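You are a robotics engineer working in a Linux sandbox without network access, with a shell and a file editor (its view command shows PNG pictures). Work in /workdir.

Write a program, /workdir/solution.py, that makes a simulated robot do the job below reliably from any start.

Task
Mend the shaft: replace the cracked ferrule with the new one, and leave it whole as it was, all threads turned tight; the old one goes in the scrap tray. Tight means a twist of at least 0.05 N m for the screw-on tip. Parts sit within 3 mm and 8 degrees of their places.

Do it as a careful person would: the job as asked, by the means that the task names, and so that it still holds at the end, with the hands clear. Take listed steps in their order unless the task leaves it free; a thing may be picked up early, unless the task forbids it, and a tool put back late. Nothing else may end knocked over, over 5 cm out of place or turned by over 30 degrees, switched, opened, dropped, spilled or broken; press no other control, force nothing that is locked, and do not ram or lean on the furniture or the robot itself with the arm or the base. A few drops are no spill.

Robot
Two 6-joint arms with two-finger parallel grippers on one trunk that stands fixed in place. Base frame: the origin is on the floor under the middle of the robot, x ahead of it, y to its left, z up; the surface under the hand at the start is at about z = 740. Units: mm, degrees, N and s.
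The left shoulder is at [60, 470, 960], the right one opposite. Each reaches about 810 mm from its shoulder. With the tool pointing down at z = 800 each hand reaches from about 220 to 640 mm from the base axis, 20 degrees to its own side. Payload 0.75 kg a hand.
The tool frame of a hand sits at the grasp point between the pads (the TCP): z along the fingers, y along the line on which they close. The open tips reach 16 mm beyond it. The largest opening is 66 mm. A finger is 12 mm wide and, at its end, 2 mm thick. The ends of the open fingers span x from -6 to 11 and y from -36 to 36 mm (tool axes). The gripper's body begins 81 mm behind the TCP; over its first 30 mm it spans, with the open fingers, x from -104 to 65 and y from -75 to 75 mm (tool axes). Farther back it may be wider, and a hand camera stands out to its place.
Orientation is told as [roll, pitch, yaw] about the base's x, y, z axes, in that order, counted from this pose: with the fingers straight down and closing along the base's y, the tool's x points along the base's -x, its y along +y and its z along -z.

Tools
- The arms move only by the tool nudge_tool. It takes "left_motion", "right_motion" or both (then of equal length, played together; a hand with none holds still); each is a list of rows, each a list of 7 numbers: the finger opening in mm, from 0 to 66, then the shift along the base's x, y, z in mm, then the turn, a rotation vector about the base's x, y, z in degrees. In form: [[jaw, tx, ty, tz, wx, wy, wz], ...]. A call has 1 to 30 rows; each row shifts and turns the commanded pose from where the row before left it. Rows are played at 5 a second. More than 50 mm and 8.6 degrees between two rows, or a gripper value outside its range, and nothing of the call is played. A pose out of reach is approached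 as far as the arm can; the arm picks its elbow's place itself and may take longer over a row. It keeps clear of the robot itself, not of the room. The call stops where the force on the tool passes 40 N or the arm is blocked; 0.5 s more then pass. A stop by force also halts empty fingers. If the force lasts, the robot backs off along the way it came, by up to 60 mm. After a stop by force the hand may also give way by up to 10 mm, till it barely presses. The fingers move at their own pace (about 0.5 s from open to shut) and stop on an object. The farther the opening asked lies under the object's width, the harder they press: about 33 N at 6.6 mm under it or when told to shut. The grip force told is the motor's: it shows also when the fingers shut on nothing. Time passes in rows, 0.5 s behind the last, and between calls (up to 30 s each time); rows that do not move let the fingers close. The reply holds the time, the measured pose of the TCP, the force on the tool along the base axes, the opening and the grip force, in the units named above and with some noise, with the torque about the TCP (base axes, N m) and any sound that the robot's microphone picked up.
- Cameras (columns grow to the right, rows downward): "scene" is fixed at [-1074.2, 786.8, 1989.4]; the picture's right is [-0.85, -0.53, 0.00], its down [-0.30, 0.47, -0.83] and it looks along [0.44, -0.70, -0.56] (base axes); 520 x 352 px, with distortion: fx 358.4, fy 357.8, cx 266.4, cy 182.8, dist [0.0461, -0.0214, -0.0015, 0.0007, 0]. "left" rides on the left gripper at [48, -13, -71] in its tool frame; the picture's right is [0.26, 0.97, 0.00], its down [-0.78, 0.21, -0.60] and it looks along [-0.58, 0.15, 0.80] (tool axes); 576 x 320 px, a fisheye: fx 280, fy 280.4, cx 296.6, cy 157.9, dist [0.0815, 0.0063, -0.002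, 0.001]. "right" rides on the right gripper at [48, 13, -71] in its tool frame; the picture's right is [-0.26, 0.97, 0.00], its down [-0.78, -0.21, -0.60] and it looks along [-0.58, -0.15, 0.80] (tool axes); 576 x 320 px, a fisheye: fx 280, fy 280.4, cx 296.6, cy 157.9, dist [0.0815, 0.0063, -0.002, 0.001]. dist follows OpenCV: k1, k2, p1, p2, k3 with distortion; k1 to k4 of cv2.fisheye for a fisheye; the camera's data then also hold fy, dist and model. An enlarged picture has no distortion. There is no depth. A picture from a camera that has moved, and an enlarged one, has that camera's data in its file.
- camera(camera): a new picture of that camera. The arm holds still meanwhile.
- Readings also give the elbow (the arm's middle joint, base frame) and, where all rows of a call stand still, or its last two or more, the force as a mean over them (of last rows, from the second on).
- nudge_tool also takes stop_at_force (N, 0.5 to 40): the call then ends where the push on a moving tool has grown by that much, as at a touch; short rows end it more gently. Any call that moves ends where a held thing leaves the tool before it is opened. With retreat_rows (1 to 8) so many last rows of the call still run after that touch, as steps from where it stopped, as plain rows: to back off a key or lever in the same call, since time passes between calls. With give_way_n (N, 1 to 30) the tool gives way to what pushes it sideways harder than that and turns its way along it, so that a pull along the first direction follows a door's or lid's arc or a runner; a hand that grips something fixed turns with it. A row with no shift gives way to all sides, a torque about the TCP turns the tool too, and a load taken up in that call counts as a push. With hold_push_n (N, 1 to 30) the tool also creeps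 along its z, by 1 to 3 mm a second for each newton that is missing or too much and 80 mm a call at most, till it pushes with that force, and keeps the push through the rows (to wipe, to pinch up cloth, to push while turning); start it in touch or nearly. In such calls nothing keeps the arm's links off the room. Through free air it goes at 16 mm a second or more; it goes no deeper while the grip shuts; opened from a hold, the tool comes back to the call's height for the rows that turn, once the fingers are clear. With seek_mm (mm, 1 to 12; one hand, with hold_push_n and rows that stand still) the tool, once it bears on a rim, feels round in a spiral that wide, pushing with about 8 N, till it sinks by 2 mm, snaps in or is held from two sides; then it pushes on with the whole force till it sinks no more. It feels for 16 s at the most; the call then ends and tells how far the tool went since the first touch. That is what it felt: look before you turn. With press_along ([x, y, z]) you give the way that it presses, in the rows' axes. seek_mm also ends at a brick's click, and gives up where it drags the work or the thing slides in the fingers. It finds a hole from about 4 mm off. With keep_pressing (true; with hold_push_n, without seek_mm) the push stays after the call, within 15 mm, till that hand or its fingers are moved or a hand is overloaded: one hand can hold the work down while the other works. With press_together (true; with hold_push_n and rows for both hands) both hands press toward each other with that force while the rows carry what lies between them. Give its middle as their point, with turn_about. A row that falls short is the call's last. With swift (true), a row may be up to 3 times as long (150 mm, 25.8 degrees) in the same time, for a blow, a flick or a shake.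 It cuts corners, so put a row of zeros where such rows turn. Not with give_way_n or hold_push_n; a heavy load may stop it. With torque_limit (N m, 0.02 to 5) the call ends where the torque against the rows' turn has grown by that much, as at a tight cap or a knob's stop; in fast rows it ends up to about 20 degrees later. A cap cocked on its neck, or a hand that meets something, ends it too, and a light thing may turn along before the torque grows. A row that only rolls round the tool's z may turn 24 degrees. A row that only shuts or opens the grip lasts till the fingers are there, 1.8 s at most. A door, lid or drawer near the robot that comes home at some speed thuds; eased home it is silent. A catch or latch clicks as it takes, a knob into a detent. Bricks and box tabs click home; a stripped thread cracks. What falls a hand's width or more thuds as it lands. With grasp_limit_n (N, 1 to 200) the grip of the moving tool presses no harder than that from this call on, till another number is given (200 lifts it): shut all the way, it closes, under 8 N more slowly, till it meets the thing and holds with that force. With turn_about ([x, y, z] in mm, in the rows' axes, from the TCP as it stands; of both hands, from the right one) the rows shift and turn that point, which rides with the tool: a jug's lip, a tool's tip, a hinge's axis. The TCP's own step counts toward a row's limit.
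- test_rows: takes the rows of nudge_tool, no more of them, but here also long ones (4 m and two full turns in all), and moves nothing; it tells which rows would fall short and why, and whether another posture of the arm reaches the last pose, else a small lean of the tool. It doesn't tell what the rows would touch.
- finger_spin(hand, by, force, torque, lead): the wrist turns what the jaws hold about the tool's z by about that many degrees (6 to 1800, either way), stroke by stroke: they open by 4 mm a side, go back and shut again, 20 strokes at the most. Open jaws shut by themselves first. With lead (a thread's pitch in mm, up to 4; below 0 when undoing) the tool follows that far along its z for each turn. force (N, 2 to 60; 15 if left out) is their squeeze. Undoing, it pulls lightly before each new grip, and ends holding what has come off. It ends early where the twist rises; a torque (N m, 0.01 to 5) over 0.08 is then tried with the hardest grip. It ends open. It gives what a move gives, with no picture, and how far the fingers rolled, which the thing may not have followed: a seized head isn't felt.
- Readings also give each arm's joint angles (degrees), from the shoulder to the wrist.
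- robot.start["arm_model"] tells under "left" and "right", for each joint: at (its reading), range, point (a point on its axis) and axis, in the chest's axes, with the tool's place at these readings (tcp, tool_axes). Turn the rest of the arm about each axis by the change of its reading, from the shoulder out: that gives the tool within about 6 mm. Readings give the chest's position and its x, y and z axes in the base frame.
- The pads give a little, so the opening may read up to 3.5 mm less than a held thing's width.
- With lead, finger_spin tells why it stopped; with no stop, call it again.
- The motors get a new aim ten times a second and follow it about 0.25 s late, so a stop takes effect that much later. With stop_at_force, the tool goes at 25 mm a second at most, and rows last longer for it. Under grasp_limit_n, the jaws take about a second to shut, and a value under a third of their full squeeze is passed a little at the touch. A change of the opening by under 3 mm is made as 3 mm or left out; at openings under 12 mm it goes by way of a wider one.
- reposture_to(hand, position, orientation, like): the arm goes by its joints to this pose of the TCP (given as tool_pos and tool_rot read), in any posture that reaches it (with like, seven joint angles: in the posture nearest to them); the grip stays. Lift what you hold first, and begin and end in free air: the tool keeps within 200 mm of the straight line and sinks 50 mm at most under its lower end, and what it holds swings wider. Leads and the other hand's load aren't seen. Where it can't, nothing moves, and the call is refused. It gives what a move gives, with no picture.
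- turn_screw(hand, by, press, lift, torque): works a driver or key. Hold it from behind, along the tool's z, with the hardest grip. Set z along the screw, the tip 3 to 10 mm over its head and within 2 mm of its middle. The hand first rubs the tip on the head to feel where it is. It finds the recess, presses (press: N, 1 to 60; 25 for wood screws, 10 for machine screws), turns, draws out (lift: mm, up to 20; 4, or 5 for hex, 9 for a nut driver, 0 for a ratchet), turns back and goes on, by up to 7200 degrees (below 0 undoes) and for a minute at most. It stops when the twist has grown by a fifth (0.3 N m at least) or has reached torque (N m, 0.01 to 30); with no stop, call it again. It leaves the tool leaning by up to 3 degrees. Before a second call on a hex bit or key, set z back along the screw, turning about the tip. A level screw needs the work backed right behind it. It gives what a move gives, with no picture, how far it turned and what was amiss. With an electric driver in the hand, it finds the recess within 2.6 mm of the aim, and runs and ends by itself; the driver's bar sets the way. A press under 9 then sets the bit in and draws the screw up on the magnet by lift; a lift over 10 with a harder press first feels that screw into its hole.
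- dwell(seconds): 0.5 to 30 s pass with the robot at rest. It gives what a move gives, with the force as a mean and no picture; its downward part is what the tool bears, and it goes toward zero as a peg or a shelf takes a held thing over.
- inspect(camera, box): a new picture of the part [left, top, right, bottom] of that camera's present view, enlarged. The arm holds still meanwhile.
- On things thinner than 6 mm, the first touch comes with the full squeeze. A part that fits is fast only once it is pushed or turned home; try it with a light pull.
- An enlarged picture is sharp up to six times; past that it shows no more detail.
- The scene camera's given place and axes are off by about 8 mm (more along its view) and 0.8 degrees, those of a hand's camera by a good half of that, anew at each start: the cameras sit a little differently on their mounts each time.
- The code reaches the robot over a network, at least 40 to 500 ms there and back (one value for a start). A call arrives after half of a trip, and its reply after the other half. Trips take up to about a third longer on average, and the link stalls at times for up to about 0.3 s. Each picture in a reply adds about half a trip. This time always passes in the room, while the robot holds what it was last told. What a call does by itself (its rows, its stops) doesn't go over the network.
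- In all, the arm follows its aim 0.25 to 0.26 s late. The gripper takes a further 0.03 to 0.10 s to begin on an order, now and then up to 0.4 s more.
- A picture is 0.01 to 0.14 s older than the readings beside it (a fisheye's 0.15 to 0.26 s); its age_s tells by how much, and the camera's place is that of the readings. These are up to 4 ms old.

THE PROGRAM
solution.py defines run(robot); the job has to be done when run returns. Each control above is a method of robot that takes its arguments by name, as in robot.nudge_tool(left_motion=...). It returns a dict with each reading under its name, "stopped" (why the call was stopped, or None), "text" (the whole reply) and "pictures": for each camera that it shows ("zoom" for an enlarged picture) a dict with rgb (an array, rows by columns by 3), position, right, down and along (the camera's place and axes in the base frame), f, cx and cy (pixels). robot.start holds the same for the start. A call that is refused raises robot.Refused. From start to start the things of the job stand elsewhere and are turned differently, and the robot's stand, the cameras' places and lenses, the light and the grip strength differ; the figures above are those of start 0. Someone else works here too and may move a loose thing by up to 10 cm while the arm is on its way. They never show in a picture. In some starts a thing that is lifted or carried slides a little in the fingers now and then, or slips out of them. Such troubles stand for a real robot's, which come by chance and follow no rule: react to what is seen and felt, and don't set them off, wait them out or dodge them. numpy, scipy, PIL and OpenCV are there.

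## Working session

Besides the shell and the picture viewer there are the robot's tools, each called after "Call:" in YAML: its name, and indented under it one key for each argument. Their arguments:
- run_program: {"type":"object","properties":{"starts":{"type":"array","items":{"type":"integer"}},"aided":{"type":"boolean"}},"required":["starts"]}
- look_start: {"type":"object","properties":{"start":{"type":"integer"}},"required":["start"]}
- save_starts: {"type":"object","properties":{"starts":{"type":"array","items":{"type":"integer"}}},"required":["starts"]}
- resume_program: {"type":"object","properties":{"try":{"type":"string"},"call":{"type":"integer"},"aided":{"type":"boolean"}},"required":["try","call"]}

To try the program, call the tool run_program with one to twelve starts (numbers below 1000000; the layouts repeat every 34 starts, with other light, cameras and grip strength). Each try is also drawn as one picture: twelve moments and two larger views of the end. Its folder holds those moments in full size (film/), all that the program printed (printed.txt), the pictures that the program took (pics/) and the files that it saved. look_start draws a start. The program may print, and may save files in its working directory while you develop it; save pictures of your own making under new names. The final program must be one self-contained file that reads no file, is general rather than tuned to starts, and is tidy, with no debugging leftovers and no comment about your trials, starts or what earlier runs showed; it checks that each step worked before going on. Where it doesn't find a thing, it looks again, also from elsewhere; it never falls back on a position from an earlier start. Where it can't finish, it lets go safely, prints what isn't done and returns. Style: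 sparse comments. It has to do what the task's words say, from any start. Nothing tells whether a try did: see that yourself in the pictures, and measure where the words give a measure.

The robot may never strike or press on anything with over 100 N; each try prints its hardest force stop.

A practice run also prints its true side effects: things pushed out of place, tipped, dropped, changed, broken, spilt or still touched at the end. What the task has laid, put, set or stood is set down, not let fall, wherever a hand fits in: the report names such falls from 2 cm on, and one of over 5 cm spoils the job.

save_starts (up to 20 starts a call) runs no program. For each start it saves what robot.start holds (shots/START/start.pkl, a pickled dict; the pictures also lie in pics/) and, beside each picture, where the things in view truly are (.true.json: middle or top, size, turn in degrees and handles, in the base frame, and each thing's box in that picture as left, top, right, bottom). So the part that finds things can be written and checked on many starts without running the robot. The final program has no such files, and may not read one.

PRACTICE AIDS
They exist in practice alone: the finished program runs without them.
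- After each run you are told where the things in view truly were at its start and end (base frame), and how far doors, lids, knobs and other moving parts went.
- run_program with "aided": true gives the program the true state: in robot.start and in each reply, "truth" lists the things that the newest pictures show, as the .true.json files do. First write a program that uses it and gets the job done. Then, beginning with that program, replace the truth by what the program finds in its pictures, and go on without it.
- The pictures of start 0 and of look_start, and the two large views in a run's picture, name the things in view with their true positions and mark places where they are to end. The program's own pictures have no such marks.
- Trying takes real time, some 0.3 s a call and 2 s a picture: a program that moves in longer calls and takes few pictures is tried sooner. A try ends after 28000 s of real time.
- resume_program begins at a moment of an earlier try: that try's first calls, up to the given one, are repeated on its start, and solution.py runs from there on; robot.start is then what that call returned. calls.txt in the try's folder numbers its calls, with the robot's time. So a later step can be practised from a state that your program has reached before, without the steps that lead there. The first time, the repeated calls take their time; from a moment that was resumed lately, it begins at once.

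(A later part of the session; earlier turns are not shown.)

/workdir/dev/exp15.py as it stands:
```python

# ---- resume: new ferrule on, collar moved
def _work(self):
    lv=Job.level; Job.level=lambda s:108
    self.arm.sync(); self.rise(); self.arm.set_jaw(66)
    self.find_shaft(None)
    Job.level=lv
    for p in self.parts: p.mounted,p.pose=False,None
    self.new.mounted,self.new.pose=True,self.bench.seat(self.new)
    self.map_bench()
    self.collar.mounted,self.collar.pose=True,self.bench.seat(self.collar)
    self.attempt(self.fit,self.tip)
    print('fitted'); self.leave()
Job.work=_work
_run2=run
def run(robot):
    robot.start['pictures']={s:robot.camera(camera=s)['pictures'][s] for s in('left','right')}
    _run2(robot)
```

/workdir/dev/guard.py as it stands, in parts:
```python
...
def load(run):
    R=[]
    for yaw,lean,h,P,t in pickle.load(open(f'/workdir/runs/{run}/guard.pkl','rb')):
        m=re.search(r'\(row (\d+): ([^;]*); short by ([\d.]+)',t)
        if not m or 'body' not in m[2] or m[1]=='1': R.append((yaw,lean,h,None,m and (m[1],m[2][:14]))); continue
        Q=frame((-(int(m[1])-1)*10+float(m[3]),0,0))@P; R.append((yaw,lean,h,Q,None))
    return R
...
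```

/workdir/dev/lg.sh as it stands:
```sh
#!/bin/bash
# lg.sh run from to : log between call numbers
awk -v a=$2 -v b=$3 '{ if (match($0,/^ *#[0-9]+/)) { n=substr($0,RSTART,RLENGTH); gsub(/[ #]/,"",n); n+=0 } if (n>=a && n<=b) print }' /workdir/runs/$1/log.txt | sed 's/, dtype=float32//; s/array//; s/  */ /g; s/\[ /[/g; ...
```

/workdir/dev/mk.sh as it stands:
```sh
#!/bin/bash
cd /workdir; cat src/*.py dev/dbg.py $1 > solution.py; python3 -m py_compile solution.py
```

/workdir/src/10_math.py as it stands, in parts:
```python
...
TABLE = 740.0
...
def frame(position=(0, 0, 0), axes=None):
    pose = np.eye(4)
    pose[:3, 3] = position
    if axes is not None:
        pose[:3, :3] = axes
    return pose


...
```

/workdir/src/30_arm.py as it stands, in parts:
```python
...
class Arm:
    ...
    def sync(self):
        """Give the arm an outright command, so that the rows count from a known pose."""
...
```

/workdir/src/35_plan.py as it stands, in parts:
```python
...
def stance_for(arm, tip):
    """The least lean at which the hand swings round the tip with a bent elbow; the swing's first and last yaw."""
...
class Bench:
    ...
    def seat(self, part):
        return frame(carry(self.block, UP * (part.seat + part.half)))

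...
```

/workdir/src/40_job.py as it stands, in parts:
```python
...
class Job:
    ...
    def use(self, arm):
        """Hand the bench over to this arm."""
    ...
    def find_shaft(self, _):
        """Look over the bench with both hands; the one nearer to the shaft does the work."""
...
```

Call:
resume_program:
  try: "046_start216"
  call: 273

```text
start 216: the program ran to its end; ended at 523 s after 47 calls; force stops 0; side effects: none; picture: runs/050_start216/film.png
truly, at the start (base frame, mm): new ferrule middle [451.0, 127.0, 750.0], turned -81.0 degrees; brass collar middle [378.0, 55.0, 844.0], turned -90.0 degrees; screw-on tip middle [378.0, 55.0, 854.0], turned -90.0 degrees; cracked ferrule middle [378.0, 55.0, 830.0], turned -90.0 degrees; scrap top [366.0, -100.0, 744.0], turned -70.0 degrees; tip parts board middle [335.0, 189.0, 747.0], turned -64.0 degrees; scrap tray middle [366.0, -100.0, 752.0], turned -70.0 degrees; green tip tin middle [338.0, 450.0, 749.0], turned -90.0 degrees; ferrule leaflet middle [651.0, 35.0, 873.0], turned -86.0 degrees; card box right side middle [352.0, 552.0, 741.0], turned to 0.0 degrees (shut 90.0, open 0.0)
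truly, at the end (base frame, mm): new ferrule middle [378.0, 55.0, 830.0], turned -66.0 degrees; brass collar middle [378.0, 55.0, 844.0], turned -60.0 degrees; screw-on tip middle [178.0, 98.0, 746.0], turned 15.0 degrees; cracked ferrule middle [368.0, -105.0, 754.0], turned -90.0 degrees; scrap top [366.0, -100.0, 744.0], turned -70.0 degrees; ferrule leaflet middle [651.0, 35.0, 873.0], turned -86.0 degrees; scrap tray middle [366.0, -100.0, 752.0], turned -70.0 degrees; green tip tin middle [338.0, 450.0, 749.0], turned -90.0 degrees; card box right front ear middle [261.0, 552.0, 741.0], turned to -0.0 degrees (shut 90.0, open 0.0); card box right side middle [352.0, 552.0, 741.0], turned to 0.0 degrees (shut 90.0, open 0.0); tip parts board middle [335.0, 189.0, 747.0], turned -64.0 degrees; card box right back ear middle [439.0, 552.0, 741.0], turned to 0.0 degrees (shut 90.0, open 0.0); card box front wall middle [263.0, 660.0, 741.0], turned to -0.0 degrees (shut 90.0, open 0.0); card box middle [352.0, 660.0, 741.0], turned -90.0 degrees; card box right lid wing middle [525.0, 562.0, 741.0], turned to 0.0 degrees (shut 90.0, open 0.0); card box back wall middle [440.0, 660.0, 741.0], turned to -0.0 degrees (shut 90.0, open 0.0)
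truly, parts that move: card box right side turns from 90 (shut) to 0 (open) degrees: 0 at the start, 0 to 0 on the way, 0 at the end; card box right front ear turns from 90 (shut) to 0 (open) degrees: -0 at the start, -0 to -0 on the way, -0 at the end; card box right back ear turns from 90 (shut) to 0 (open) degrees: 0 at the start, 0 to 0 on the way, 0 at the end; card box right lid wing turns from 90 (shut) to 0 (open) degrees: 0 at the start, 0 to 0 on the way, 0 at the end; card box front wall turns from 90 (shut) to 0 (open) degrees: -0 at the start, -0 to -0 on the way, -0 at the end; card box wall top turns from 90 (shut) to 0 (open) degrees: -0 at the start, -0 to -0 on the way, -0 at the end; card box inner wall turns from 90 (shut) to 0 (open) degrees: 0 at the start, 0 to 0 on the way, 0 at the end; card box back wall turns from 90 (shut) to 0 (open) degrees: -0 at the start, -0 to -0 on the way, -0 at the end
#45 trouble: the shaft was not found
^^^^
  File "solution.py", line 1070, in use
    self.learn()
    ~~~~~~~~~~^^
  File "solution.py", line 1726, in g
    try: r=f(self,*a,**k)
           ~^^^^^^^^^^^^^
  File "solution.py", line 1121, in learn
    raise Trouble("the shaft was not found")
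<run_path>.Trouble: the shaft was not found

calls 45 sim 518.3 cpu 20
```

```bash
cd /workdir && python3 - <<'EOF'
import pickle
S=pickle.load(open('runs/050_start216/shots.pkl','rb')); print([None if s['block'] is None else s['block'][:2,3] for s in S[:4]])
EOF
python3 - <<'EOF'
s=open('/workdir/dev/exp15.py').read()
s=s.replace("    self.find_shaft(None)\n","""    self.arms[1].sync(); self.bench.block=frame((385,61,TABLE)); self.use(self.worker)
    self.tip.pose=self.bench.seat(self.tip); self.stance=stance_for(self.worker,self.tip)
""")
open('/workdir/dev/exp15.py','w').write(s)
EOF
dev/mk.sh dev/exp15.py
```

```text
[None, None, array([564.5, -40.5]), array([564.5, -40.5])]
```

Call:
resume_program:
  try: "046_start216"
  call: 273

```text
start 216: the program ran to its end; ended at 786 s after 207 calls; force stops 0; side effects: none; picture: runs/051_start216/film.png
truly, at the start (base frame, mm): new ferrule middle [451.0, 127.0, 750.0], turned -81.0 degrees; brass collar middle [378.0, 55.0, 844.0], turned -90.0 degrees; screw-on tip middle [378.0, 55.0, 854.0], turned -90.0 degrees; cracked ferrule middle [378.0, 55.0, 830.0], turned -90.0 degrees; scrap top [366.0, -100.0, 744.0], turned -70.0 degrees; tip parts board middle [335.0, 189.0, 747.0], turned -64.0 degrees; scrap tray middle [366.0, -100.0, 752.0], turned -70.0 degrees; green tip tin middle [338.0, 450.0, 749.0], turned -90.0 degrees; ferrule leaflet middle [651.0, 35.0, 873.0], turned -86.0 degrees; card box right side middle [352.0, 552.0, 741.0], turned to 0.0 degrees (shut 90.0, open 0.0)
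truly, at the end (base frame, mm): new ferrule middle [378.0, 55.0, 830.0], turned -67.0 degrees; brass collar middle [378.0, 55.0, 844.0], turned -62.0 degrees; screw-on tip middle [378.0, 55.0, 854.0], turned 139.0 degrees; cracked ferrule middle [368.0, -105.0, 754.0], turned -90.0 degrees; scrap top [366.0, -100.0, 744.0], turned -70.0 degrees; green tip tin middle [338.0, 450.0, 749.0], turned -90.0 degrees; card box right back ear middle [439.0, 552.0, 741.0], turned to 0.0 degrees (shut 90.0, open 0.0); tip parts board middle [335.0, 189.0, 747.0], turned -64.0 degrees; card box right lid wing middle [525.0, 562.0, 741.0], turned to 0.0 degrees (shut 90.0, open 0.0); card box back wall middle [440.0, 660.0, 741.0], turned to -0.0 degrees (shut 90.0, open 0.0); tip press leaflet middle [698.0, -453.0, 1253.0], turned -90.0 degrees
truly, parts that move: card box right side turns from 90 (shut) to 0 (open) degrees: 0 at the start, 0 to 0 on the way, 0 at the end; card box right back ear turns from 90 (shut) to 0 (open) degrees: 0 at the start, 0 to 0 on the way, 0 at the end; card box right lid wing turns from 90 (shut) to 0 (open) degrees: 0 at the start, 0 to 0 on the way, 0 at the end; card box back wall turns from 90 (shut) to 0 (open) degrees: -0 at the start, -0 to -0 on the way, -0 at the end
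fitted
calls 205 sim 785.5 cpu 19
```

```bash
cd /workdir && n=$(grep -n "HOLD" runs/051_start216/log.txt | head -1 | cut -d: -f1); sed -n "$((n-3)),$((n+3))p" runs/051_start216/log.txt | sed 's/  */ /g' | cut -c1-120; mkdir -p keep/src051 && cp src/* keep/src051/; dev/mk.sh
```

```text
 #54 556s l [-202.96 45.24 8.61] y-180 l45.2 F [ 1.3 -0.7 1.1] M [0.06, 0.05, -0.04] g 25.6 0.0 
 #55 557s l [-202.29 46.42 8.26] y180 l45.0 F [-0.1 -0.1 -0.8] M [-0.02, 0.02, 0.02] g 25.6 0.1 
 #56 558s l [-202.43 46.53 8.89] y-180 l45.2 F [-0.78 0.64 -0.2 ] M [-0.03, 0.0, 0.04] g 12.2 17.5 
 HOLD [ 5.45 0. 15.76] 45.16
 #57 560s l [-188.24 46.62 16.43] y-180 l45.4 F [-1.3 2. 2.4] M [-0.08, -0.06, 0.02] g 12.2 17.5 
 #58 563s l [-187.96 45.59 151.12] y-180 l45.6 F [-0.1 -0.3 -2.3] M [-0.06, -0.04, 0.01] g 12.2 17.4 
 HELD #59 0.77 [ 4.42 0.19 15.81] 44.78 tilt 1.06 
```

Call:
run_program:
  starts: [224,225,226,227,228,229,230,231,232,233,250,255]

```text
start 224: the program ran to its end; ended at 596 s after 414 calls; force stops 0; side effects: none; picture: runs/052_start224/film.png
truly, at the start (base frame, mm): new ferrule middle [334.0, 198.0, 759.0], turned 53.0 degrees; screw-on tip middle [428.0, 105.0, 854.0], turned -90.0 degrees; cracked ferrule middle [428.0, 105.0, 830.0], turned -90.0 degrees; scrap top [374.0, -47.0, 744.0], turned -117.0 degrees; scrap tray middle [374.0, -47.0, 752.0], turned -117.0 degrees; tip parts board middle [344.0, 243.0, 747.0], turned -75.0 degrees; ferrule leaflet middle [655.0, 201.0, 873.0], turned -107.0 degrees
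truly, at the end (base frame, mm): new ferrule middle [428.0, 105.0, 830.0], turned 98.0 degrees; brass collar middle [428.0, 104.0, 844.0], turned -90.0 degrees; screw-on tip middle [428.0, 105.0, 854.0], turned 114.0 degrees; cracked ferrule middle [377.0, -51.0, 754.0], turned -70.0 degrees; scrap top [374.0, -47.0, 744.0], turned -117.0 degrees; green tip tin middle [388.0, 500.0, 749.0], turned -90.0 degrees; card box right front ear middle [311.0, 602.0, 741.0], turned to -0.0 degrees (shut 90.0, open 0.0); tip parts board middle [344.0, 243.0, 747.0], turned -75.0 degrees; card box right side middle [402.0, 602.0, 741.0], turned to 0.0 degrees (shut 90.0, open 0.0); card box right back ear middle [489.0, 602.0, 741.0], turned to 0.0 degrees (shut 90.0, open 0.0); card box middle [402.0, 710.0, 741.0], turned -90.0 degrees; card box right lid wing middle [575.0, 612.0, 741.0], turned to 0.0 degrees (shut 90.0, open 0.0)
truly, parts that move: card box right front ear turns from 90 (shut) to 0 (open) degrees: -0 at the start, -0 to -0 on the way, -0 at the end; card box right side turns from 90 (shut) to 0 (open) degrees: 0 at the start, 0 to 0 on the way, 0 at the end; card box right back ear turns from 90 (shut) to 0 (open) degrees: 0 at the start, 0 to 0 on the way, 0 at the end; card box right lid wing turns from 90 (shut) to 0 (open) degrees: 0 at the start, 0 to 0 on the way, 0 at the end
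The shaft is mended and the cracked ferrule is in the scrap tray.
calls 414 sim 596.0 cpu 26

start 225: the program ran to its end; ended at 1063 s after 575 calls; force stops 0; side effects: none; picture: runs/052_start225/film.png
truly, at the start (base frame, mm): new ferrule middle [369.0, 181.0, 759.0], turned -143.0 degrees; brass collar middle [378.0, 5.0, 844.0], turned -90.0 degrees; screw-on tip middle [378.0, 5.0, 854.0], turned -90.0 degrees; cracked ferrule middle [378.0, 5.0, 830.0], turned -90.0 degrees; scrap top [390.0, -142.0, 744.0], turned -77.0 degrees; scrap tray middle [390.0, -142.0, 752.0], turned -77.0 degrees; tip parts board middle [384.0, 189.0, 747.0], turned -124.0 degrees; ferrule leaflet middle [643.0, 33.0, 873.0], turned -79.0 degrees; green tip tin middle [338.0, 400.0, 749.0], turned -90.0 degrees
truly, at the end (base frame, mm): new ferrule middle [378.0, 5.0, 830.0], turned -158.0 degrees; brass collar middle [379.0, 5.0, 844.0], turned -127.0 degrees; screw-on tip middle [378.0, 5.0, 854.0], turned 109.0 degrees; cracked ferrule middle [395.0, -148.0, 754.0], turned -61.0 degrees; scrap top [390.0, -142.0, 744.0], turned -77.0 degrees; green tip tin middle [338.0, 400.0, 749.0], turned -90.0 degrees; card box right side middle [351.0, 502.0, 741.0], turned to 0.0 degrees (shut 90.0, open 0.0); card box right back ear middle [439.0, 502.0, 741.0], turned to 0.0 degrees (shut 90.0, open 0.0); card box middle [351.0, 610.0, 741.0], turned -90.0 degrees; tip parts board middle [384.0, 189.0, 747.0], turned -124.0 degrees; card box back wall middle [440.0, 610.0, 741.0], turned to -0.0 degrees (shut 90.0, open 0.0); card box right lid wing middle [525.0, 512.0, 741.0], turned to 0.0 degrees (shut 90.0, open 0.0); scrap tray middle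 [390.0, -142.0, 752.0], turned -77.0 degrees; tip press leaflet middle [698.0, -503.0, 1253.0], turned -90.0 degrees
truly, parts that move: card box right side turns from 90 (shut) to 0 (open) degrees: 0 at the start, 0 to 0 on the way, 0 at the end; card box right front ear turns from 90 (shut) to 0 (open) degrees: -0 at the start, -0 to -0 on the way, -0 at the end; card box right back ear turns from 90 (shut) to 0 (open) degrees: 0 at the start, 0 to 0 on the way, 0 at the end; card box right lid wing turns from 90 (shut) to 0 (open) degrees: 0 at the start, 0 to 0 on the way, 0 at the end; card box back wall turns from 90 (shut) to 0 (open) degrees: -0 at the start, -0 to -0 on the way, -0 at the end; card box front wall turns from 90 (shut) to 0 (open) degrees: -0 at the start, -0 to -0 on the way, -0 at the end; card box wall top turns from 90 (shut) to 0 (open) degrees: -0 at the start, -0 to -0 on the way, -0 at the end; card box inner wall turns from 90 (shut) to 0 (open) degrees: 0 at the start, 0 to 0 on the way, 0 at the end
#305 trouble: the collar is no longer where it was
The shaft is mended and the cracked ferrule is in the scrap tray.
calls 575 sim 1063.0 cpu 34

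start 226: the program ran to its end; ended at 687 s after 440 calls; force stops 1, the hardest at 40 N; side effects: none; picture: runs/052_start226/film.png
truly, at the start (base frame, mm): new ferrule middle [415.0, 148.0, 750.0], turned -94.0 degrees; brass collar middle [428.0, 55.0, 844.0], turned -90.0 degrees; screw-on tip middle [428.0, 55.0, 854.0], turned -90.0 degrees; cracked ferrule middle [428.0, 55.0, 830.0], turned -90.0 degrees; scrap top [442.0, -118.0, 744.0], turned -82.0 degrees; scrap tray middle [442.0, -118.0, 752.0], turned -82.0 degrees; tip parts board middle [304.0, 76.0, 747.0], turned -105.0 degrees; ferrule leaflet middle [689.0, 53.0, 873.0], turned -83.0 degrees; green tip tin middle [388.0, 450.0, 749.0], turned -90.0 degrees
truly, at the end (base frame, mm): new ferrule middle [428.0, 55.0, 830.0], turned -51.0 degrees; brass collar middle [428.0, 54.0, 844.0], turned -12.0 degrees; screw-on tip middle [428.0, 55.0, 854.0], turned -31.0 degrees; cracked ferrule middle [448.0, -122.0, 754.0], turned -150.0 degrees; scrap top [442.0, -118.0, 744.0], turned -82.0 degrees; green tip tin middle [388.0, 450.0, 749.0], turned -90.0 degrees; card box right front ear middle [311.0, 552.0, 741.0], turned to -0.0 degrees (shut 90.0, open 0.0); card box right side middle [401.0, 552.0, 741.0], turned to 0.0 degrees (shut 90.0, open 0.0); card box inner wall middle [264.0, 660.0, 741.0], turned to 0.0 degrees (shut 90.0, open 0.0); card box wall top middle [288.0, 660.0, 741.0], turned to -0.0 degrees (shut 90.0, open 0.0); card box front wall middle [313.0, 660.0, 741.0], turned to -0.0 degrees (shut 90.0, open 0.0); card box right back ear middle [489.0, 552.0, 741.0], turned to 0.0 degrees (shut 90.0, open 0.0); card box middle [401.0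, 660.0, 741.0], turned -90.0 degrees
truly, parts that move: card box right side turns from 90 (shut) to 0 (open) degrees: 0 at the start, 0 to 0 on the way, 0 at the end; card box right back ear turns from 90 (shut) to 0 (open) degrees: 0 at the start, 0 to 0 on the way, 0 at the end; card box right front ear turns from 90 (shut) to 0 (open) degrees: -0 at the start, -0 to -0 on the way, -0 at the end; card box right lid wing turns from 90 (shut) to 0 (open) degrees: 0 at the start, 0 to 0 on the way, 0 at the end; card box inner wall turns from 90 (shut) to 0 (open) degrees: 0 at the start, 0 to 0 on the way, 0 at the end; card box wall top turns from 90 (shut) to 0 (open) degrees: -0 at the start, -0 to -0 on the way, -0 at the end; card box front wall turns from 90 (shut) to 0 (open) degrees: -0 at the start, -0 to -0 on the way, -0 at the end
#208 trouble: the left arm stopped: stopped in row 1 (left hand): the force on the tool passed its limit at 40 N (the readings are from after the stop); the commanded pose is now the measured one
The shaft is mended and the cracked ferrule is in the scrap tray.
calls 440 sim 686.7 cpu 27

start 227: the program ran to its end; ended at 612 s after 394 calls; force stops 0; side effects: none; picture: runs/052_start227/film.png
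truly, at the start (base frame, mm): new ferrule middle [326.0, -56.0, 750.0], turned -94.0 degrees; brass collar middle [378.0, -95.0, 844.0], turned -90.0 degrees; screw-on tip middle [378.0, -95.0, 854.0], turned -90.0 degrees; cracked ferrule middle [378.0, -95.0, 830.0], turned -90.0 degrees; scrap top [356.0, -256.0, 744.0], turned -63.0 degrees; tip parts board middle [362.0, 86.0, 747.0], turned -74.0 degrees; ferrule leaflet middle [658.0, -36.0, 873.0], turned -71.0 degrees; scrap tray middle [356.0, -256.0, 752.0], turned -63.0 degrees; green tip tin middle [338.0, 300.0, 749.0], turned -90.0 degrees; tip press leaflet middle [698.0, -603.0, 1253.0], turned -90.0 degrees
truly, at the end (base frame, mm): new ferrule middle [378.0, -95.0, 830.0], turned -46.0 degrees; brass collar middle [378.0, -95.0, 844.0], turned -91.0 degrees; screw-on tip middle [378.0, -95.0, 854.0], turned 47.0 degrees; cracked ferrule middle [361.0, -259.0, 754.0], turned -117.0 degrees; scrap top [356.0, -256.0, 744.0], turned -63.0 degrees; card box right front ear middle [261.0, 402.0, 741.0], turned to -0.0 degrees (shut 90.0, open 0.0); card box right side middle [351.0, 402.0, 741.0], turned to 0.0 degrees (shut 90.0, open 0.0); card box front wall middle [263.0, 510.0, 741.0], turned to -0.0 degrees (shut 90.0, open 0.0); card box wall top middle [238.0, 510.0, 741.0], turned to -0.0 degrees (shut 90.0, open 0.0); card box inner wall middle [214.0, 510.0, 741.0], turned to 0.0 degrees (shut 90.0, open 0.0); green tip tin middle [338.0, 300.0, 749.0], turned -90.0 degrees; card box middle [351.0, 510.0, 741.0], turned -90.0 degrees; scrap tray middle [356.0, -256.0, 752.0], turned -63.0 degrees; card box right back ear middle [439.0, 402.0, 741.0], turned to 0.0 degrees (shut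 90.0, open 0.0); card box back wall middle [440.0, 510.0, 741.0], turned to -0.0 degrees (shut 90.0, open 0.0); card box left front ear middle [261.0, 618.0, 741.0], turned to -0.0 degrees (shut 90.0, open 0.0)
truly, parts that move: card box right side turns from 90 (shut) to 0 (open) degrees: 0 at the start, 0 to 0 on the way, 0 at the end; card box right front ear turns from 90 (shut) to 0 (open) degrees: -0 at the start, -0 to -0 on the way, -0 at the end; card box right back ear turns from 90 (shut) to 0 (open) degrees: 0 at the start, 0 to 0 on the way, 0 at the end; card box right lid wing turns from 90 (shut) to 0 (open) degrees: 0 at the start, 0 to 0 on the way, 0 at the end; card box front wall turns from 90 (shut) to 0 (open) degrees: -0 at the start, -0 to -0 on the way, -0 at the end; card box wall top turns from 90 (shut) to 0 (open) degrees: -0 at the start, -0 to -0 on the way, -0 at the end; card box inner wall turns from 90 (shut) to 0 (open) degrees: 0 at the start, 0 to 0 on the way, 0 at the end; card box back wall turns from 90 (shut) to 0 (open) degrees: -0 at the start, -0 to -0 on the way, -0 at the end
The shaft is mended and the cracked ferrule is in the scrap tray.
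calls 394 sim 611.8 cpu 26

start 228: the program ran to its end; ended at 672 s after 423 calls; force stops 0; side effects: none; picture: runs/052_start228/film.png
truly, at the start (base frame, mm): new ferrule middle [528.0, 169.0, 750.0], turned -154.0 degrees; scrap top [381.0, -97.0, 744.0], turned -64.0 degrees; scrap tray middle [381.0, -97.0, 752.0], turned -64.0 degrees; tip parts board middle [328.0, 222.0, 747.0], turned -77.0 degrees; ferrule leaflet middle [683.0, 56.0, 873.0], turned -85.0 degrees; green tip tin middle [388.0, 450.0, 749.0], turned -90.0 degrees
truly, at the end (base frame, mm): new ferrule middle [428.0, 55.0, 830.0], turned 172.0 degrees; screw-on tip middle [428.0, 55.0, 854.0], turned 110.0 degrees; cracked ferrule middle [385.0, -98.0, 754.0], turned -102.0 degrees; scrap top [381.0, -97.0, 744.0], turned -64.0 degrees; green tip tin middle [388.0, 450.0, 749.0], turned -90.0 degrees; card box right front ear middle [311.0, 552.0, 741.0], turned to -0.0 degrees (shut 90.0, open 0.0); card box right side middle [401.0, 552.0, 741.0], turned to 0.0 degrees (shut 90.0, open 0.0); tip parts board middle [328.0, 222.0, 747.0], turned -77.0 degrees; card box wall top middle [288.0, 660.0, 741.0], turned to -0.0 degrees (shut 90.0, open 0.0); card box inner wall middle [264.0, 660.0, 741.0], turned to 0.0 degrees (shut 90.0, open 0.0); card box front wall middle [313.0, 660.0, 741.0], turned to -0.0 degrees (shut 90.0, open 0.0); card box right back ear middle [489.0, 552.0, 741.0], turned to 0.0 degrees (shut 90.0, open 0.0); card box middle [401.0, 660.0, 741.0], turned -90.0 degrees; card box back wall middle [490.0, 660.0, 741.0], turned to -0.0 degrees (shut 90.0, open 0.0)
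truly, parts that move: card box right back ear turns from 90 (shut) to 0 (open) degrees: 0 at the start, 0 to 0 on the way, 0 at the end; card box right lid wing turns from 90 (shut) to 0 (open) degrees: 0 at the start, 0 to 0 on the way, 0 at the end; card box right side turns from 90 (shut) to 0 (open) degrees: 0 at the start, 0 to 0 on the way, 0 at the end; card box right front ear turns from 90 (shut) to 0 (open) degrees: -0 at the start, -0 to -0 on the way, -0 at the end; card box wall top turns from 90 (shut) to 0 (open) degrees: -0 at the start, -0 to -0 on the way, -0 at the end; card box inner wall turns from 90 (shut) to 0 (open) degrees: 0 at the start, 0 to 0 on the way, 0 at the end; card box front wall turns from 90 (shut) to 0 (open) degrees: -0 at the start, -0 to -0 on the way, -0 at the end; card box back wall turns from 90 (shut) to 0 (open) degrees: -0 at the start, -0 to -0 on the way, -0 at the end
The shaft is mended and the cracked ferrule is in the scrap tray.
calls 423 sim 672.1 cpu 26

start 229: the program ran to its end; ended at 720 s after 437 calls; force stops 0; side effects: none; picture: runs/052_start229/film.png
truly, at the start (base frame, mm): new ferrule middle [471.0, -124.0, 750.0], turned -74.0 degrees; brass collar middle [428.0, -145.0, 844.0], turned -90.0 degrees; screw-on tip middle [428.0, -145.0, 854.0], turned -90.0 degrees; cracked ferrule middle [428.0, -145.0, 830.0], turned -90.0 degrees; scrap top [322.0, -209.0, 744.0], turned -102.0 degrees; scrap tray middle [322.0, -209.0, 752.0], turned -102.0 degrees; tip parts board middle [399.0, 28.0, 747.0], turned -112.0 degrees; ferrule leaflet middle [604.0, -155.0, 873.0], turned -90.0 degrees; green tip tin middle [388.0, 250.0, 749.0], turned -90.0 degrees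; card box right front ear middle [311.0, 352.0, 741.0], turned to -0.0 degrees (shut 90.0, open 0.0)
truly, at the end (base frame, mm): new ferrule middle [428.0, -145.0, 830.0], turned 152.0 degrees; brass collar middle [428.0, -145.0, 844.0], turned -74.0 degrees; screw-on tip middle [428.0, -145.0, 854.0], turned -171.0 degrees; cracked ferrule middle [322.0, -210.0, 754.0], turned 30.0 degrees; scrap top [323.0, -209.0, 744.0], turned -102.0 degrees; card box wall top middle [288.0, 460.0, 741.0], turned to -0.0 degrees (shut 90.0, open 0.0); card box inner wall middle [264.0, 460.0, 741.0], turned to 0.0 degrees (shut 90.0, open 0.0); card box front wall middle [313.0, 460.0, 741.0], turned to -0.0 degrees (shut 90.0, open 0.0); card box right front ear middle [311.0, 352.0, 741.0], turned to -0.0 degrees (shut 90.0, open 0.0); card box middle [401.0, 460.0, 741.0], turned -90.0 degrees; card box right side middle [401.0, 352.0, 741.0], turned to 0.0 degrees (shut 90.0, open 0.0); card box left front ear middle [311.0, 568.0, 741.0], turned to -0.0 degrees (shut 90.0, open 0.0); green tip tin middle [388.0, 250.0, 749.0], turned -90.0 degrees; card box left side middle [402.0, 568.0, 741.0], turned to 0.0 degrees (shut 90.0, open 0.0); scrap tray middle [323.0, -209.0, 752.0], turned -102.0 degrees; card box back wall middle [490.0, 460.0, 741.0], turned to -0.0 degrees (shut 90.0, open 0.0)
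truly, parts that move: card box right front ear turns from 90 (shut) to 0 (open) degrees: -0 at the start, -0 to -0 on the way, -0 at the end; card box right side turns from 90 (shut) to 0 (open) degrees: 0 at the start, 0 to 0 on the way, 0 at the end; card box right back ear turns from 90 (shut) to 0 (open) degrees: 0 at the start, 0 to 0 on the way, 0 at the end; card box front wall turns from 90 (shut) to 0 (open) degrees: -0 at the start, -0 to -0 on the way, -0 at the end; card box wall top turns from 90 (shut) to 0 (open) degrees: -0 at the start, -0 to -0 on the way, -0 at the end; card box inner wall turns from 90 (shut) to 0 (open) degrees: 0 at the start, 0 to 0 on the way, 0 at the end; card box left front ear turns from 90 (shut) to 0 (open) degrees: -0 at the start, -0 to -0 on the way, -0 at the end; card box left side turns from 90 (shut) to 0 (open) degrees: 0 at the start, 0 to 0 on the way, 0 at the end
#228 trouble: the collar is no longer where it was
The shaft is mended and the cracked ferrule is in the scrap tray.
calls 437 sim 720.4 cpu 31

start 230: the program ran to its end; ended at 616 s after 406 calls; force stops 0; side effects: none; picture: runs/052_start230/film.png
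truly, at the start (base frame, mm): new ferrule middle [354.0, 98.0, 759.0], turned 163.0 degrees; brass collar middle [428.0, 55.0, 844.0], turned -90.0 degrees; screw-on tip middle [428.0, 55.0, 854.0], turned -90.0 degrees; cracked ferrule middle [428.0, 55.0, 830.0], turned -90.0 degrees; scrap top [387.0, -84.0, 744.0], turned -61.0 degrees; scrap tray middle [387.0, -84.0, 752.0], turned -61.0 degrees; tip parts board middle [292.0, 112.0, 747.0], turned -93.0 degrees; green tip tin middle [388.0, 450.0, 749.0], turned -90.0 degrees; ferrule leaflet middle [705.0, 83.0, 873.0], turned -101.0 degrees; card box right front ear middle [311.0, 552.0, 741.0], turned to -0.0 degrees (shut 90.0, open 0.0); card box right side middle [402.0, 552.0, 741.0], turned to 0.0 degrees (shut 90.0, open 0.0)
truly, at the end (base frame, mm): new ferrule middle [428.0, 55.0, 830.0], turned 105.0 degrees; brass collar middle [428.0, 54.0, 844.0], turned -94.0 degrees; screw-on tip middle [428.0, 55.0, 854.0], turned 113.0 degrees; cracked ferrule middle [393.0, -89.0, 754.0], turned -105.0 degrees; scrap top [387.0, -84.0, 744.0], turned -61.0 degrees; green tip tin middle [388.0, 450.0, 749.0], turned -90.0 degrees; card box right front ear middle [311.0, 552.0, 741.0], turned to -0.0 degrees (shut 90.0, open 0.0); card box right side middle [402.0, 552.0, 741.0], turned to 0.0 degrees (shut 90.0, open 0.0); card box front wall middle [313.0, 660.0, 741.0], turned to -0.0 degrees (shut 90.0, open 0.0); card box right back ear middle [489.0, 552.0, 741.0], turned to 0.0 degrees (shut 90.0, open 0.0); card box middle [402.0, 660.0, 741.0], turned -90.0 degrees; tip parts board middle [292.0, 112.0, 747.0], turned -93.0 degrees
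truly, parts that move: card box right front ear turns from 90 (shut) to 0 (open) degrees: -0 at the start, -0 to -0 on the way, -0 at the end; card box right side turns from 90 (shut) to 0 (open) degrees: 0 at the start, 0 to 0 on the way, 0 at the end; card box right back ear turns from 90 (shut) to 0 (open) degrees: 0 at the start, 0 to 0 on the way, 0 at the end; card box right lid wing turns from 90 (shut) to 0 (open) degrees: 0 at the start, 0 to 0 on the way, 0 at the end; card box front wall turns from 90 (shut) to 0 (open) degrees: -0 at the start, -0 to -0 on the way, -0 at the end
The shaft is mended and the cracked ferrule is in the scrap tray.
calls 406 sim 615.9 cpu 26

start 231: the program ran to its end; ended at 670 s after 404 calls; force stops 0; side effects: none; picture: runs/052_start231/film.png
truly, at the start (base frame, mm): new ferrule middle [333.0, 34.0, 750.0], turned 7.0 degrees; cracked ferrule middle [478.0, 105.0, 830.0], turned -90.0 degrees; scrap top [473.0, -62.0, 744.0], turned -95.0 degrees; tip parts board middle [450.0, 289.0, 747.0], turned -51.0 degrees; scrap tray middle [473.0, -62.0, 752.0], turned -95.0 degrees; ferrule leaflet middle [686.0, 132.0, 873.0], turned -95.0 degrees; green tip tin middle [438.0, 500.0, 749.0], turned -90.0 degrees
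truly, at the end (base frame, mm): new ferrule middle [478.0, 105.0, 830.0], turned 22.0 degrees; brass collar middle [478.0, 105.0, 844.0], turned -91.0 degrees; screw-on tip middle [478.0, 105.0, 854.0], turned 119.0 degrees; cracked ferrule middle [482.0, -60.0, 754.0], turned -56.0 degrees; scrap top [473.0, -62.0, 744.0], turned -95.0 degrees; green tip tin middle [438.0, 500.0, 749.0], turned -90.0 degrees; card box right front ear middle [361.0, 602.0, 741.0], turned to -0.0 degrees (shut 90.0, open 0.0); tip parts board middle [450.0, 289.0, 747.0], turned -51.0 degrees; card box right side middle [451.0, 602.0, 741.0], turned to 0.0 degrees (shut 90.0, open 0.0); card box inner wall middle [314.0, 710.0, 741.0], turned to 0.0 degrees (shut 90.0, open 0.0); card box wall top middle [338.0, 710.0, 741.0], turned to -0.0 degrees (shut 90.0, open 0.0); card box front wall middle [363.0, 710.0, 741.0], turned to -0.0 degrees (shut 90.0, open 0.0); card box right back ear middle [539.0, 602.0, 741.0], turned to 0.0 degrees (shut 90.0, open 0.0)
truly, parts that move: card box right front ear turns from 90 (shut) to 0 (open) degrees: -0 at the start, -0 to -0 on the way, -0 at the end; card box right side turns from 90 (shut) to 0 (open) degrees: 0 at the start, 0 to 0 on the way, 0 at the end; card box right back ear turns from 90 (shut) to 0 (open) degrees: 0 at the start, 0 to 0 on the way, 0 at the end; card box inner wall turns from 90 (shut) to 0 (open) degrees: 0 at the start, 0 to 0 on the way, 0 at the end; card box wall top turns from 90 (shut) to 0 (open) degrees: -0 at the start, -0 to -0 on the way, -0 at the end; card box front wall turns from 90 (shut) to 0 (open) degrees: -0 at the start, -0 to -0 on the way, -0 at the end
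The shaft is mended and the cracked ferrule is in the scrap tray.
calls 404 sim 670.2 cpu 26

start 232: the program ran to its end; ended at 1122 s after 659 calls; force stops 0; side effects: none; picture: runs/052_start232/film.png
truly, at the start (base frame, mm): new ferrule middle [516.0, 213.0, 750.0], turned -177.0 degrees; brass collar middle [428.0, 55.0, 844.0], turned -90.0 degrees; screw-on tip middle [428.0, 55.0, 854.0], turned -90.0 degrees; cracked ferrule middle [428.0, 55.0, 830.0], turned -90.0 degrees; scrap top [469.0, -88.0, 744.0], turned -88.0 degrees; scrap tray middle [469.0, -88.0, 752.0], turned -88.0 degrees; tip parts board middle [339.0, 232.0, 747.0], turned -90.0 degrees; green tip tin middle [388.0, 450.0, 749.0], turned -90.0 degrees
truly, at the end (base frame, mm): new ferrule middle [428.0, 55.0, 830.0], turned 167.0 degrees; brass collar middle [428.0, 55.0, 844.0], turned -91.0 degrees; screw-on tip middle [428.0, 55.0, 854.0], turned -107.0 degrees; cracked ferrule middle [473.0, -94.0, 754.0], turned -60.0 degrees; scrap top [469.0, -88.0, 744.0], turned -88.0 degrees; green tip tin middle [388.0, 450.0, 749.0], turned -90.0 degrees; card box right front ear middle [311.0, 552.0, 741.0], turned to -0.0 degrees (shut 90.0, open 0.0); card box right side middle [401.0, 552.0, 741.0], turned to 0.0 degrees (shut 90.0, open 0.0); tip parts board middle [339.0, 232.0, 747.0], turned -90.0 degrees; card box wall top middle [288.0, 660.0, 741.0], turned to -0.0 degrees (shut 90.0, open 0.0); card box front wall middle [313.0, 660.0, 741.0], turned to -0.0 degrees (shut 90.0, open 0.0); card box inner wall middle [264.0, 660.0, 741.0], turned to 0.0 degrees (shut 90.0, open 0.0); card box right back ear middle [489.0, 552.0, 741.0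], turned to 0.0 degrees (shut 90.0, open 0.0); card box middle [401.0, 660.0, 741.0], turned -90.0 degrees; card box back wall middle [490.0, 660.0, 741.0], turned to -0.0 degrees (shut 90.0, open 0.0); card box right lid wing middle [575.0, 562.0, 741.0], turned to 0.0 degrees (shut 90.0, open 0.0)
truly, parts that move: card box right back ear turns from 90 (shut) to 0 (open) degrees: 0 at the start, 0 to 0 on the way, 0 at the end; card box right side turns from 90 (shut) to 0 (open) degrees: 0 at the start, 0 to 0 on the way, 0 at the end; card box right lid wing turns from 90 (shut) to 0 (open) degrees: 0 at the start, 0 to 0 on the way, 0 at the end; card box right front ear turns from 90 (shut) to 0 (open) degrees: -0 at the start, -0 to -0 on the way, -0 at the end; card box back wall turns from 90 (shut) to 0 (open) degrees: -0 at the start, -0 to -0 on the way, -0 at the end; card box wall top turns from 90 (shut) to 0 (open) degrees: -0 at the start, -0 to -0 on the way, -0 at the end; card box front wall turns from 90 (shut) to 0 (open) degrees: -0 at the start, -0 to -0 on the way, -0 at the end; card box inner wall turns from 90 (shut) to 0 (open) degrees: 0 at the start, 0 to 0 on the way, 0 at the end
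#271 trouble: the tip slipped out of the fingers
#339 trouble: the tip slipped out of the fingers
#429 trouble: the tip slipped out of the fingers
The shaft is mended and the cracked ferrule is in the scrap tray.
calls 659 sim 1121.5 cpu 113

start 233: the program ran to its end; ended at 731 s after 483 calls; force stops 0; side effects: none; picture: runs/052_start233/film.png
truly, at the start (base frame, mm): new ferrule middle [488.0, -33.0, 750.0], turned -68.0 degrees; scrap top [316.0, -68.0, 744.0], turned -114.0 degrees; tip parts board middle [348.0, 152.0, 747.0], turned -124.0 degrees; scrap tray middle [316.0, -68.0, 752.0], turned -114.0 degrees; green tip tin middle [388.0, 450.0, 749.0], turned -90.0 degrees
truly, at the end (base frame, mm): new ferrule middle [428.0, 55.0, 830.0], turned -102.0 degrees; brass collar middle [428.0, 54.0, 844.0], turned -61.0 degrees; screw-on tip middle [428.0, 55.0, 854.0], turned 114.0 degrees; cracked ferrule middle [320.0, -73.0, 754.0], turned -75.0 degrees; scrap top [316.0, -69.0, 744.0], turned -114.0 degrees; green tip tin middle [388.0, 450.0, 749.0], turned -90.0 degrees; card box right front ear middle [311.0, 552.0, 741.0], turned to -0.0 degrees (shut 90.0, open 0.0); card box right side middle [402.0, 552.0, 741.0], turned to 0.0 degrees (shut 90.0, open 0.0); card box right back ear middle [489.0, 552.0, 741.0], turned to 0.0 degrees (shut 90.0, open 0.0); card box front wall middle [313.0, 660.0, 741.0], turned to -0.0 degrees (shut 90.0, open 0.0); card box inner wall middle [264.0, 660.0, 741.0], turned to 0.0 degrees (shut 90.0, open 0.0); card box middle [402.0, 660.0, 741.0], turned -90.0 degrees; tip parts board middle [348.0, 152.0, 747.0], turned -124.0 degrees; card box back wall middle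 [490.0, 660.0, 741.0], turned to -0.0 degrees (shut 90.0, open 0.0); card box right lid wing middle [575.0, 562.0, 741.0], turned to 0.0 degrees (shut 90.0, open 0.0)
truly, parts that move: card box right front ear turns from 90 (shut) to 0 (open) degrees: -0 at the start, -0 to -0 on the way, -0 at the end; card box right side turns from 90 (shut) to 0 (open) degrees: 0 at the start, 0 to 0 on the way, 0 at the end; card box right back ear turns from 90 (shut) to 0 (open) degrees: 0 at the start, 0 to 0 on the way, 0 at the end; card box right lid wing turns from 90 (shut) to 0 (open) degrees: 0 at the start, 0 to 0 on the way, 0 at the end; card box back wall turns from 90 (shut) to 0 (open) degrees: -0 at the start, -0 to -0 on the way, -0 at the end; card box front wall turns from 90 (shut) to 0 (open) degrees: -0 at the start, -0 to -0 on the way, -0 at the end; card box inner wall turns from 90 (shut) to 0 (open) degrees: 0 at the start, 0 to 0 on the way, 0 at the end
#196 trouble: the new ferrule is no longer where it was
The shaft is mended and the cracked ferrule is in the scrap tray.
calls 483 sim 730.5 cpu 33

start 250: the program ran to its end; ended at 659 s after 400 calls; force stops 0; side effects: none; picture: runs/052_start250/film.png
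truly, at the start (base frame, mm): new ferrule middle [451.0, 127.0, 750.0], turned -81.0 degrees; screw-on tip middle [378.0, 55.0, 854.0], turned -90.0 degrees; cracked ferrule middle [378.0, 55.0, 830.0], turned -90.0 degrees; scrap top [366.0, -100.0, 744.0], turned -70.0 degrees; scrap tray middle [366.0, -100.0, 752.0], turned -70.0 degrees; tip parts board middle [335.0, 190.0, 747.0], turned -64.0 degrees; green tip tin middle [338.0, 450.0, 749.0], turned -90.0 degrees
truly, at the end (base frame, mm): new ferrule middle [378.0, 55.0, 830.0], turned -64.0 degrees; brass collar middle [378.0, 55.0, 844.0], turned -91.0 degrees; screw-on tip middle [378.0, 55.0, 854.0], turned 118.0 degrees; cracked ferrule middle [370.0, -103.0, 754.0], turned -90.0 degrees; scrap top [366.0, -100.0, 744.0], turned -70.0 degrees; green tip tin middle [338.0, 450.0, 749.0], turned -90.0 degrees; card box right front ear middle [261.0, 552.0, 741.0], turned to -0.0 degrees (shut 90.0, open 0.0); card box right side middle [351.0, 552.0, 741.0], turned to 0.0 degrees (shut 90.0, open 0.0); card box right back ear middle [439.0, 552.0, 741.0], turned to 0.0 degrees (shut 90.0, open 0.0); tip parts board middle [335.0, 190.0, 747.0], turned -64.0 degrees; card box front wall middle [263.0, 660.0, 741.0], turned to -0.0 degrees (shut 90.0, open 0.0); card box wall top middle [238.0, 660.0, 741.0], turned to -0.0 degrees (shut 90.0, open 0.0); card box inner wall middle [214.0, 660.0, 741.0], turned to 0.0 degrees (shut 90.0, open 0.0); card box middle [351.0, 660.0, 741.0], turned -90.0 degrees; card box right lid wing middle [525.0, 562.0, 741.0], turned to 0.0 degrees (shut 90.0, open 0.0); tip press leaflet middle [698.0, -453.0, 1253.0], turned -90.0 degrees
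truly, parts that move: card box right back ear turns from 90 (shut) to 0 (open) degrees: 0 at the start, 0 to 0 on the way, 0 at the end; card box right side turns from 90 (shut) to 0 (open) degrees: 0 at the start, 0 to 0 on the way, 0 at the end; card box right lid wing turns from 90 (shut) to 0 (open) degrees: 0 at the start, 0 to 0 on the way, 0 at the end; card box right front ear turns from 90 (shut) to 0 (open) degrees: -0 at the start, -0 to -0 on the way, -0 at the end; card box front wall turns from 90 (shut) to 0 (open) degrees: -0 at the start, -0 to -0 on the way, -0 at the end; card box wall top turns from 90 (shut) to 0 (open) degrees: -0 at the start, -0 to -0 on the way, -0 at the end; card box inner wall turns from 90 (shut) to 0 (open) degrees: 0 at the start, 0 to 0 on the way, 0 at the end
The shaft is mended and the cracked ferrule is in the scrap tray.
calls 400 sim 658.7 cpu 26

start 255: the program ran to its end; ended at 709 s after 450 calls; force stops 0; side effects: none; picture: runs/052_start255/film.png
truly, at the start (base frame, mm): new ferrule middle [337.0, 195.0, 750.0], turned 20.0 degrees; screw-on tip middle [428.0, -45.0, 854.0], turned -90.0 degrees; cracked ferrule middle [428.0, -45.0, 830.0], turned -90.0 degrees; scrap top [314.0, -171.0, 744.0], turned -72.0 degrees; tip parts board middle [347.0, 114.0, 747.0], turned -80.0 degrees; ferrule leaflet middle [622.0, 27.0, 873.0], turned -98.0 degrees; green tip tin middle [388.0, 350.0, 749.0], turned -90.0 degrees; scrap tray middle [314.0, -171.0, 752.0], turned -72.0 degrees; card box right front ear middle [311.0, 452.0, 741.0], turned to -0.0 degrees (shut 90.0, open 0.0); card box right side middle [401.0, 452.0, 741.0], turned to 0.0 degrees (shut 90.0, open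 0.0)
truly, at the end (base frame, mm): new ferrule middle [428.0, -45.0, 830.0], turned -24.0 degrees; brass collar middle [429.0, -45.0, 844.0], turned -89.0 degrees; screw-on tip middle [428.0, -45.0, 854.0], turned 87.0 degrees; cracked ferrule middle [316.0, -175.0, 754.0], turned -104.0 degrees; scrap top [314.0, -171.0, 744.0], turned -72.0 degrees; green tip tin middle [388.0, 350.0, 749.0], turned -90.0 degrees; card box right side middle [401.0, 452.0, 741.0], turned to 0.0 degrees (shut 90.0, open 0.0); card box front wall middle [313.0, 560.0, 741.0], turned to -0.0 degrees (shut 90.0, open 0.0); card box inner wall middle [264.0, 560.0, 741.0], turned to 0.0 degrees (shut 90.0, open 0.0); card box middle [402.0, 560.0, 741.0], turned -90.0 degrees; card box right back ear middle [489.0, 452.0, 741.0], turned to 0.0 degrees (shut 90.0, open 0.0); card box back wall middle [490.0, 560.0, 741.0], turned to -0.0 degrees (shut 90.0, open 0.0); scrap tray middle [314.0, -171.0, 752.0], turned -72.0 degrees; card box right lid wing middle [575.0, 462.0, 741.0], turned to 0.0 degrees (shut 90.0, open 0.0); card box lid middle [573.0, 560.0, 741.0], turned to -0.0 degrees (shut 90.0, open 0.0)
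truly, parts that move: card box right front ear turns from 90 (shut) to 0 (open) degrees: -0 at the start, -0 to -0 on the way, -0 at the end; card box right side turns from 90 (shut) to 0 (open) degrees: 0 at the start, 0 to 0 on the way, 0 at the end; card box right back ear turns from 90 (shut) to 0 (open) degrees: 0 at the start, 0 to 0 on the way, 0 at the end; card box wall top turns from 90 (shut) to 0 (open) degrees: -0 at the start, -0 to -0 on the way, -0 at the end; card box inner wall turns from 90 (shut) to 0 (open) degrees: 0 at the start, 0 to 0 on the way, 0 at the end; card box front wall turns from 90 (shut) to 0 (open) degrees: -0 at the start, -0 to -0 on the way, -0 at the end; card box left front ear turns from 90 (shut) to 0 (open) degrees: -0 at the start, -0 to -0 on the way, -0 at the end; card box back wall turns from 90 (shut) to 0 (open) degrees: -0 at the start, -0 to -0 on the way, -0 at the end
The shaft is mended and the cracked ferrule is in the scrap tray.
calls 450 sim 709.1 cpu 33
```

```bash
cd /workdir && dev/lg.sh 052_start226 201 212 | sed 's/ M \[[^]]*\]//' | cut -c1-110; echo; for r in "267 271" "335 339" "425 429"; do dev/lg.sh 052_start232 $r | sed 's/ M \[[^]]*\]//' | grep -v "recover\|TROUBLE" | cut -c1-120; echo; done; grep "HOLD\|HELD" runs/052_start232/log.txt | tail -14 | sed 's/  */ /g'
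```

```text
 #201 337s l [-8.59 90.62 69.02] y-45 l12.0 F [-0.2 0.1 1.4] g 26.4 0.1 
 > see_loose new ferrule
 FIND #202 new ferrule 0.89 [421.86 161.48 751.79] tilt 0.0 col1 cr0 
 #203 339s l [-9.13 90.7 36.8] y-45 l12.1 F [-0.1 0.3 0.7] g 26.4 0.0 
 > see_loose new ferrule
 FIND #204 new ferrule 0.94 [421.52 161.46 751.02] tilt 0.0 col1 cr0 
 #205 341s l [-9.86 91.14 34.67] y-45 l11.9 F [-0.14 0.21 1.09] g 26.4 0.1 
 #206 343s l [-9.08 90.55 12.67] y-45 l12.2 F [-0.1 -0.3 1.1] g 26.4 0.0 
 #207 344s l [-9.6 90.61 9.84] y-45 l12.1 F [-0.9 1.3 0.4] g 26.4 0.1 
 #208 345s l [-8.56 89.42 11.44] y-45 l12.5 F [-1.23 1.36 2.28] g 11.9 17.2 stops so far: 1, the hardest at 40
 TROUBLE the left arm stopped: stopped in row 1 (left hand): the force on the tool passed its limit at 40 N (t
> recover new ferrule
 #209 346s l [-8.98 89.18 11.45] y-45 l12.5 F [0.18 -0.39 0.34] g 22.9 0.0 stops so far: 1, the hardest at 40 
 #210 349s l [-11.76 90.91 150.51] y-45 l12.0 F [1.2 -0.8 -2.1] g 22.9 0.0 stops so far: 1, the hardest at 40 
 #211 350s l [-11.47 91.14 150.8] y-46 l12.0 F [1. 0.6 0.1] g 22.9 0.2 stops so far: 1, the hardest at 40 N
 > check_shaft new ferrule
 #212 352s l [-20.25 49.1 154.72] y-47 l25.9 F [1.97 -2.36 -0.47] g 49.9 0.0 stops so far: 1, the hardest at 4

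 #267 418s l [-102.77 39.46 17.7] y-60 l-0.3 F [-0.13 0.63 0.81] g 27.1 0.1 
 #268 419s l [-102.07 39.97 5.74] y-60 l-0.2 F [0.7 0.6 1.5] g 27.1 0.0 
 #269 420s l [-102.25 38.66 3.47] y-60 l0.2 F [0.9 -0.3 -0.1] g 27.1 0.0 
 #270 422s l [-102.4 38.9 2.13] y-60 l0.1 F [-0.34 0.67 2.19] g 12.2 17.8 
 HOLD [1.07 0. 12.18] 0.14
 #271 424s l [-101.26 39.42 126.93] y-60 l0.3 F [1.1 -1. -1.] g 0.0 0.9 stopped in row 8 (left hand): the held thing lef

 #335 563s l [-94.74 55.34 153.19] y-120 l44.9 F [0.3 0.4 -2.2] g 12.2 17.4 
 HELD #336 0.71 [1.69 0.02 16.41] -46.12 tilt 91.06 
 > put_away
 > is_bare [456.5 147. 740.] (-0.04, -0.03) 18
 #337 568s l [18.22 134.21 155.12] y-39 l4.2 F [1.18 -0.55 -0.69] g 12.2 17.0 
 < is_bare True
 > set_down [459.31 157.42 759.62] [456.5 147. 740.]
 #339 573s l [26.93 113.53 155.57] y50 l-24.8 F [0.2 -0.1 0.7] g 0.0 0.8 heard: thud | stopped in row 22 (left hand): th

 #425 742s l [-100.27 34.84 19.96] y-60 l0.5 F [-0.3 0.52 0.82] g 26.7 0.0 
 #426 744s l [-103.04 37.91 6.01] y-60 l-0.0 F [-0.5 0.9 1.] g 26.7 0.0 
 #427 745s l [-102.42 38.15 2.74] y-60 l-0.1 F [-1. 1.8 1.2] g 26.7 0.2 
 #428 746s l [-101.57 37.84 2.83] y-60 l0.0 F [-1.45 1.78 0.77] g 12.2 17.6 
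 HOLD [1.05 -0. 12.71] 0.02
 #429 748s l [-101.83 38.62 96.77] y-60 l-0.1 F [-0.6 -1.3 -2.1] g 0.0 0.0 stopped in row 7 (left hand): the held thing 

 HELD #381 0.89 [ 3.58 0.2 13.74] -135.01 tilt 99.89 
 HOLD [ 2.97 -0. 14.02] -45.01
 HELD #403 0.91 [ 2.4 0.13 13.15] -45.29 tilt 90.44 
 HELD #408 0.96 [ 2.47 0.11 13.06] -45.06 tilt 10.07 
 HOLD [ 1.05 -0. 12.71] 0.02
 HOLD [ 4.76 -0. 14.69] -134.9
 HELD #467 0.78 [ 4.6 0.12 14.31] -134.89 tilt 179.5 
 HELD #472 0.88 [ 4.53 0.19 14.47] -134.83 tilt 99.84 
 HOLD [ 4.46 -0. 13.01] -44.77
 HELD #494 0.88 [ 4.12 0.16 12.76] -43.7 tilt 89.06 
 HELD #499 0.86 [ 4.16 0.14 12.77] -43.13 tilt 7.93 
 HOLD [ 2.59 -0. 13.32] 0.19
 HELD #523 0.91 [ 2.09 0.22 13.14] -0.18 tilt 0.71 
 HELD #526 0.96 [ 2.05 0.22 13.2 ] -0.36 tilt 0.12 
```

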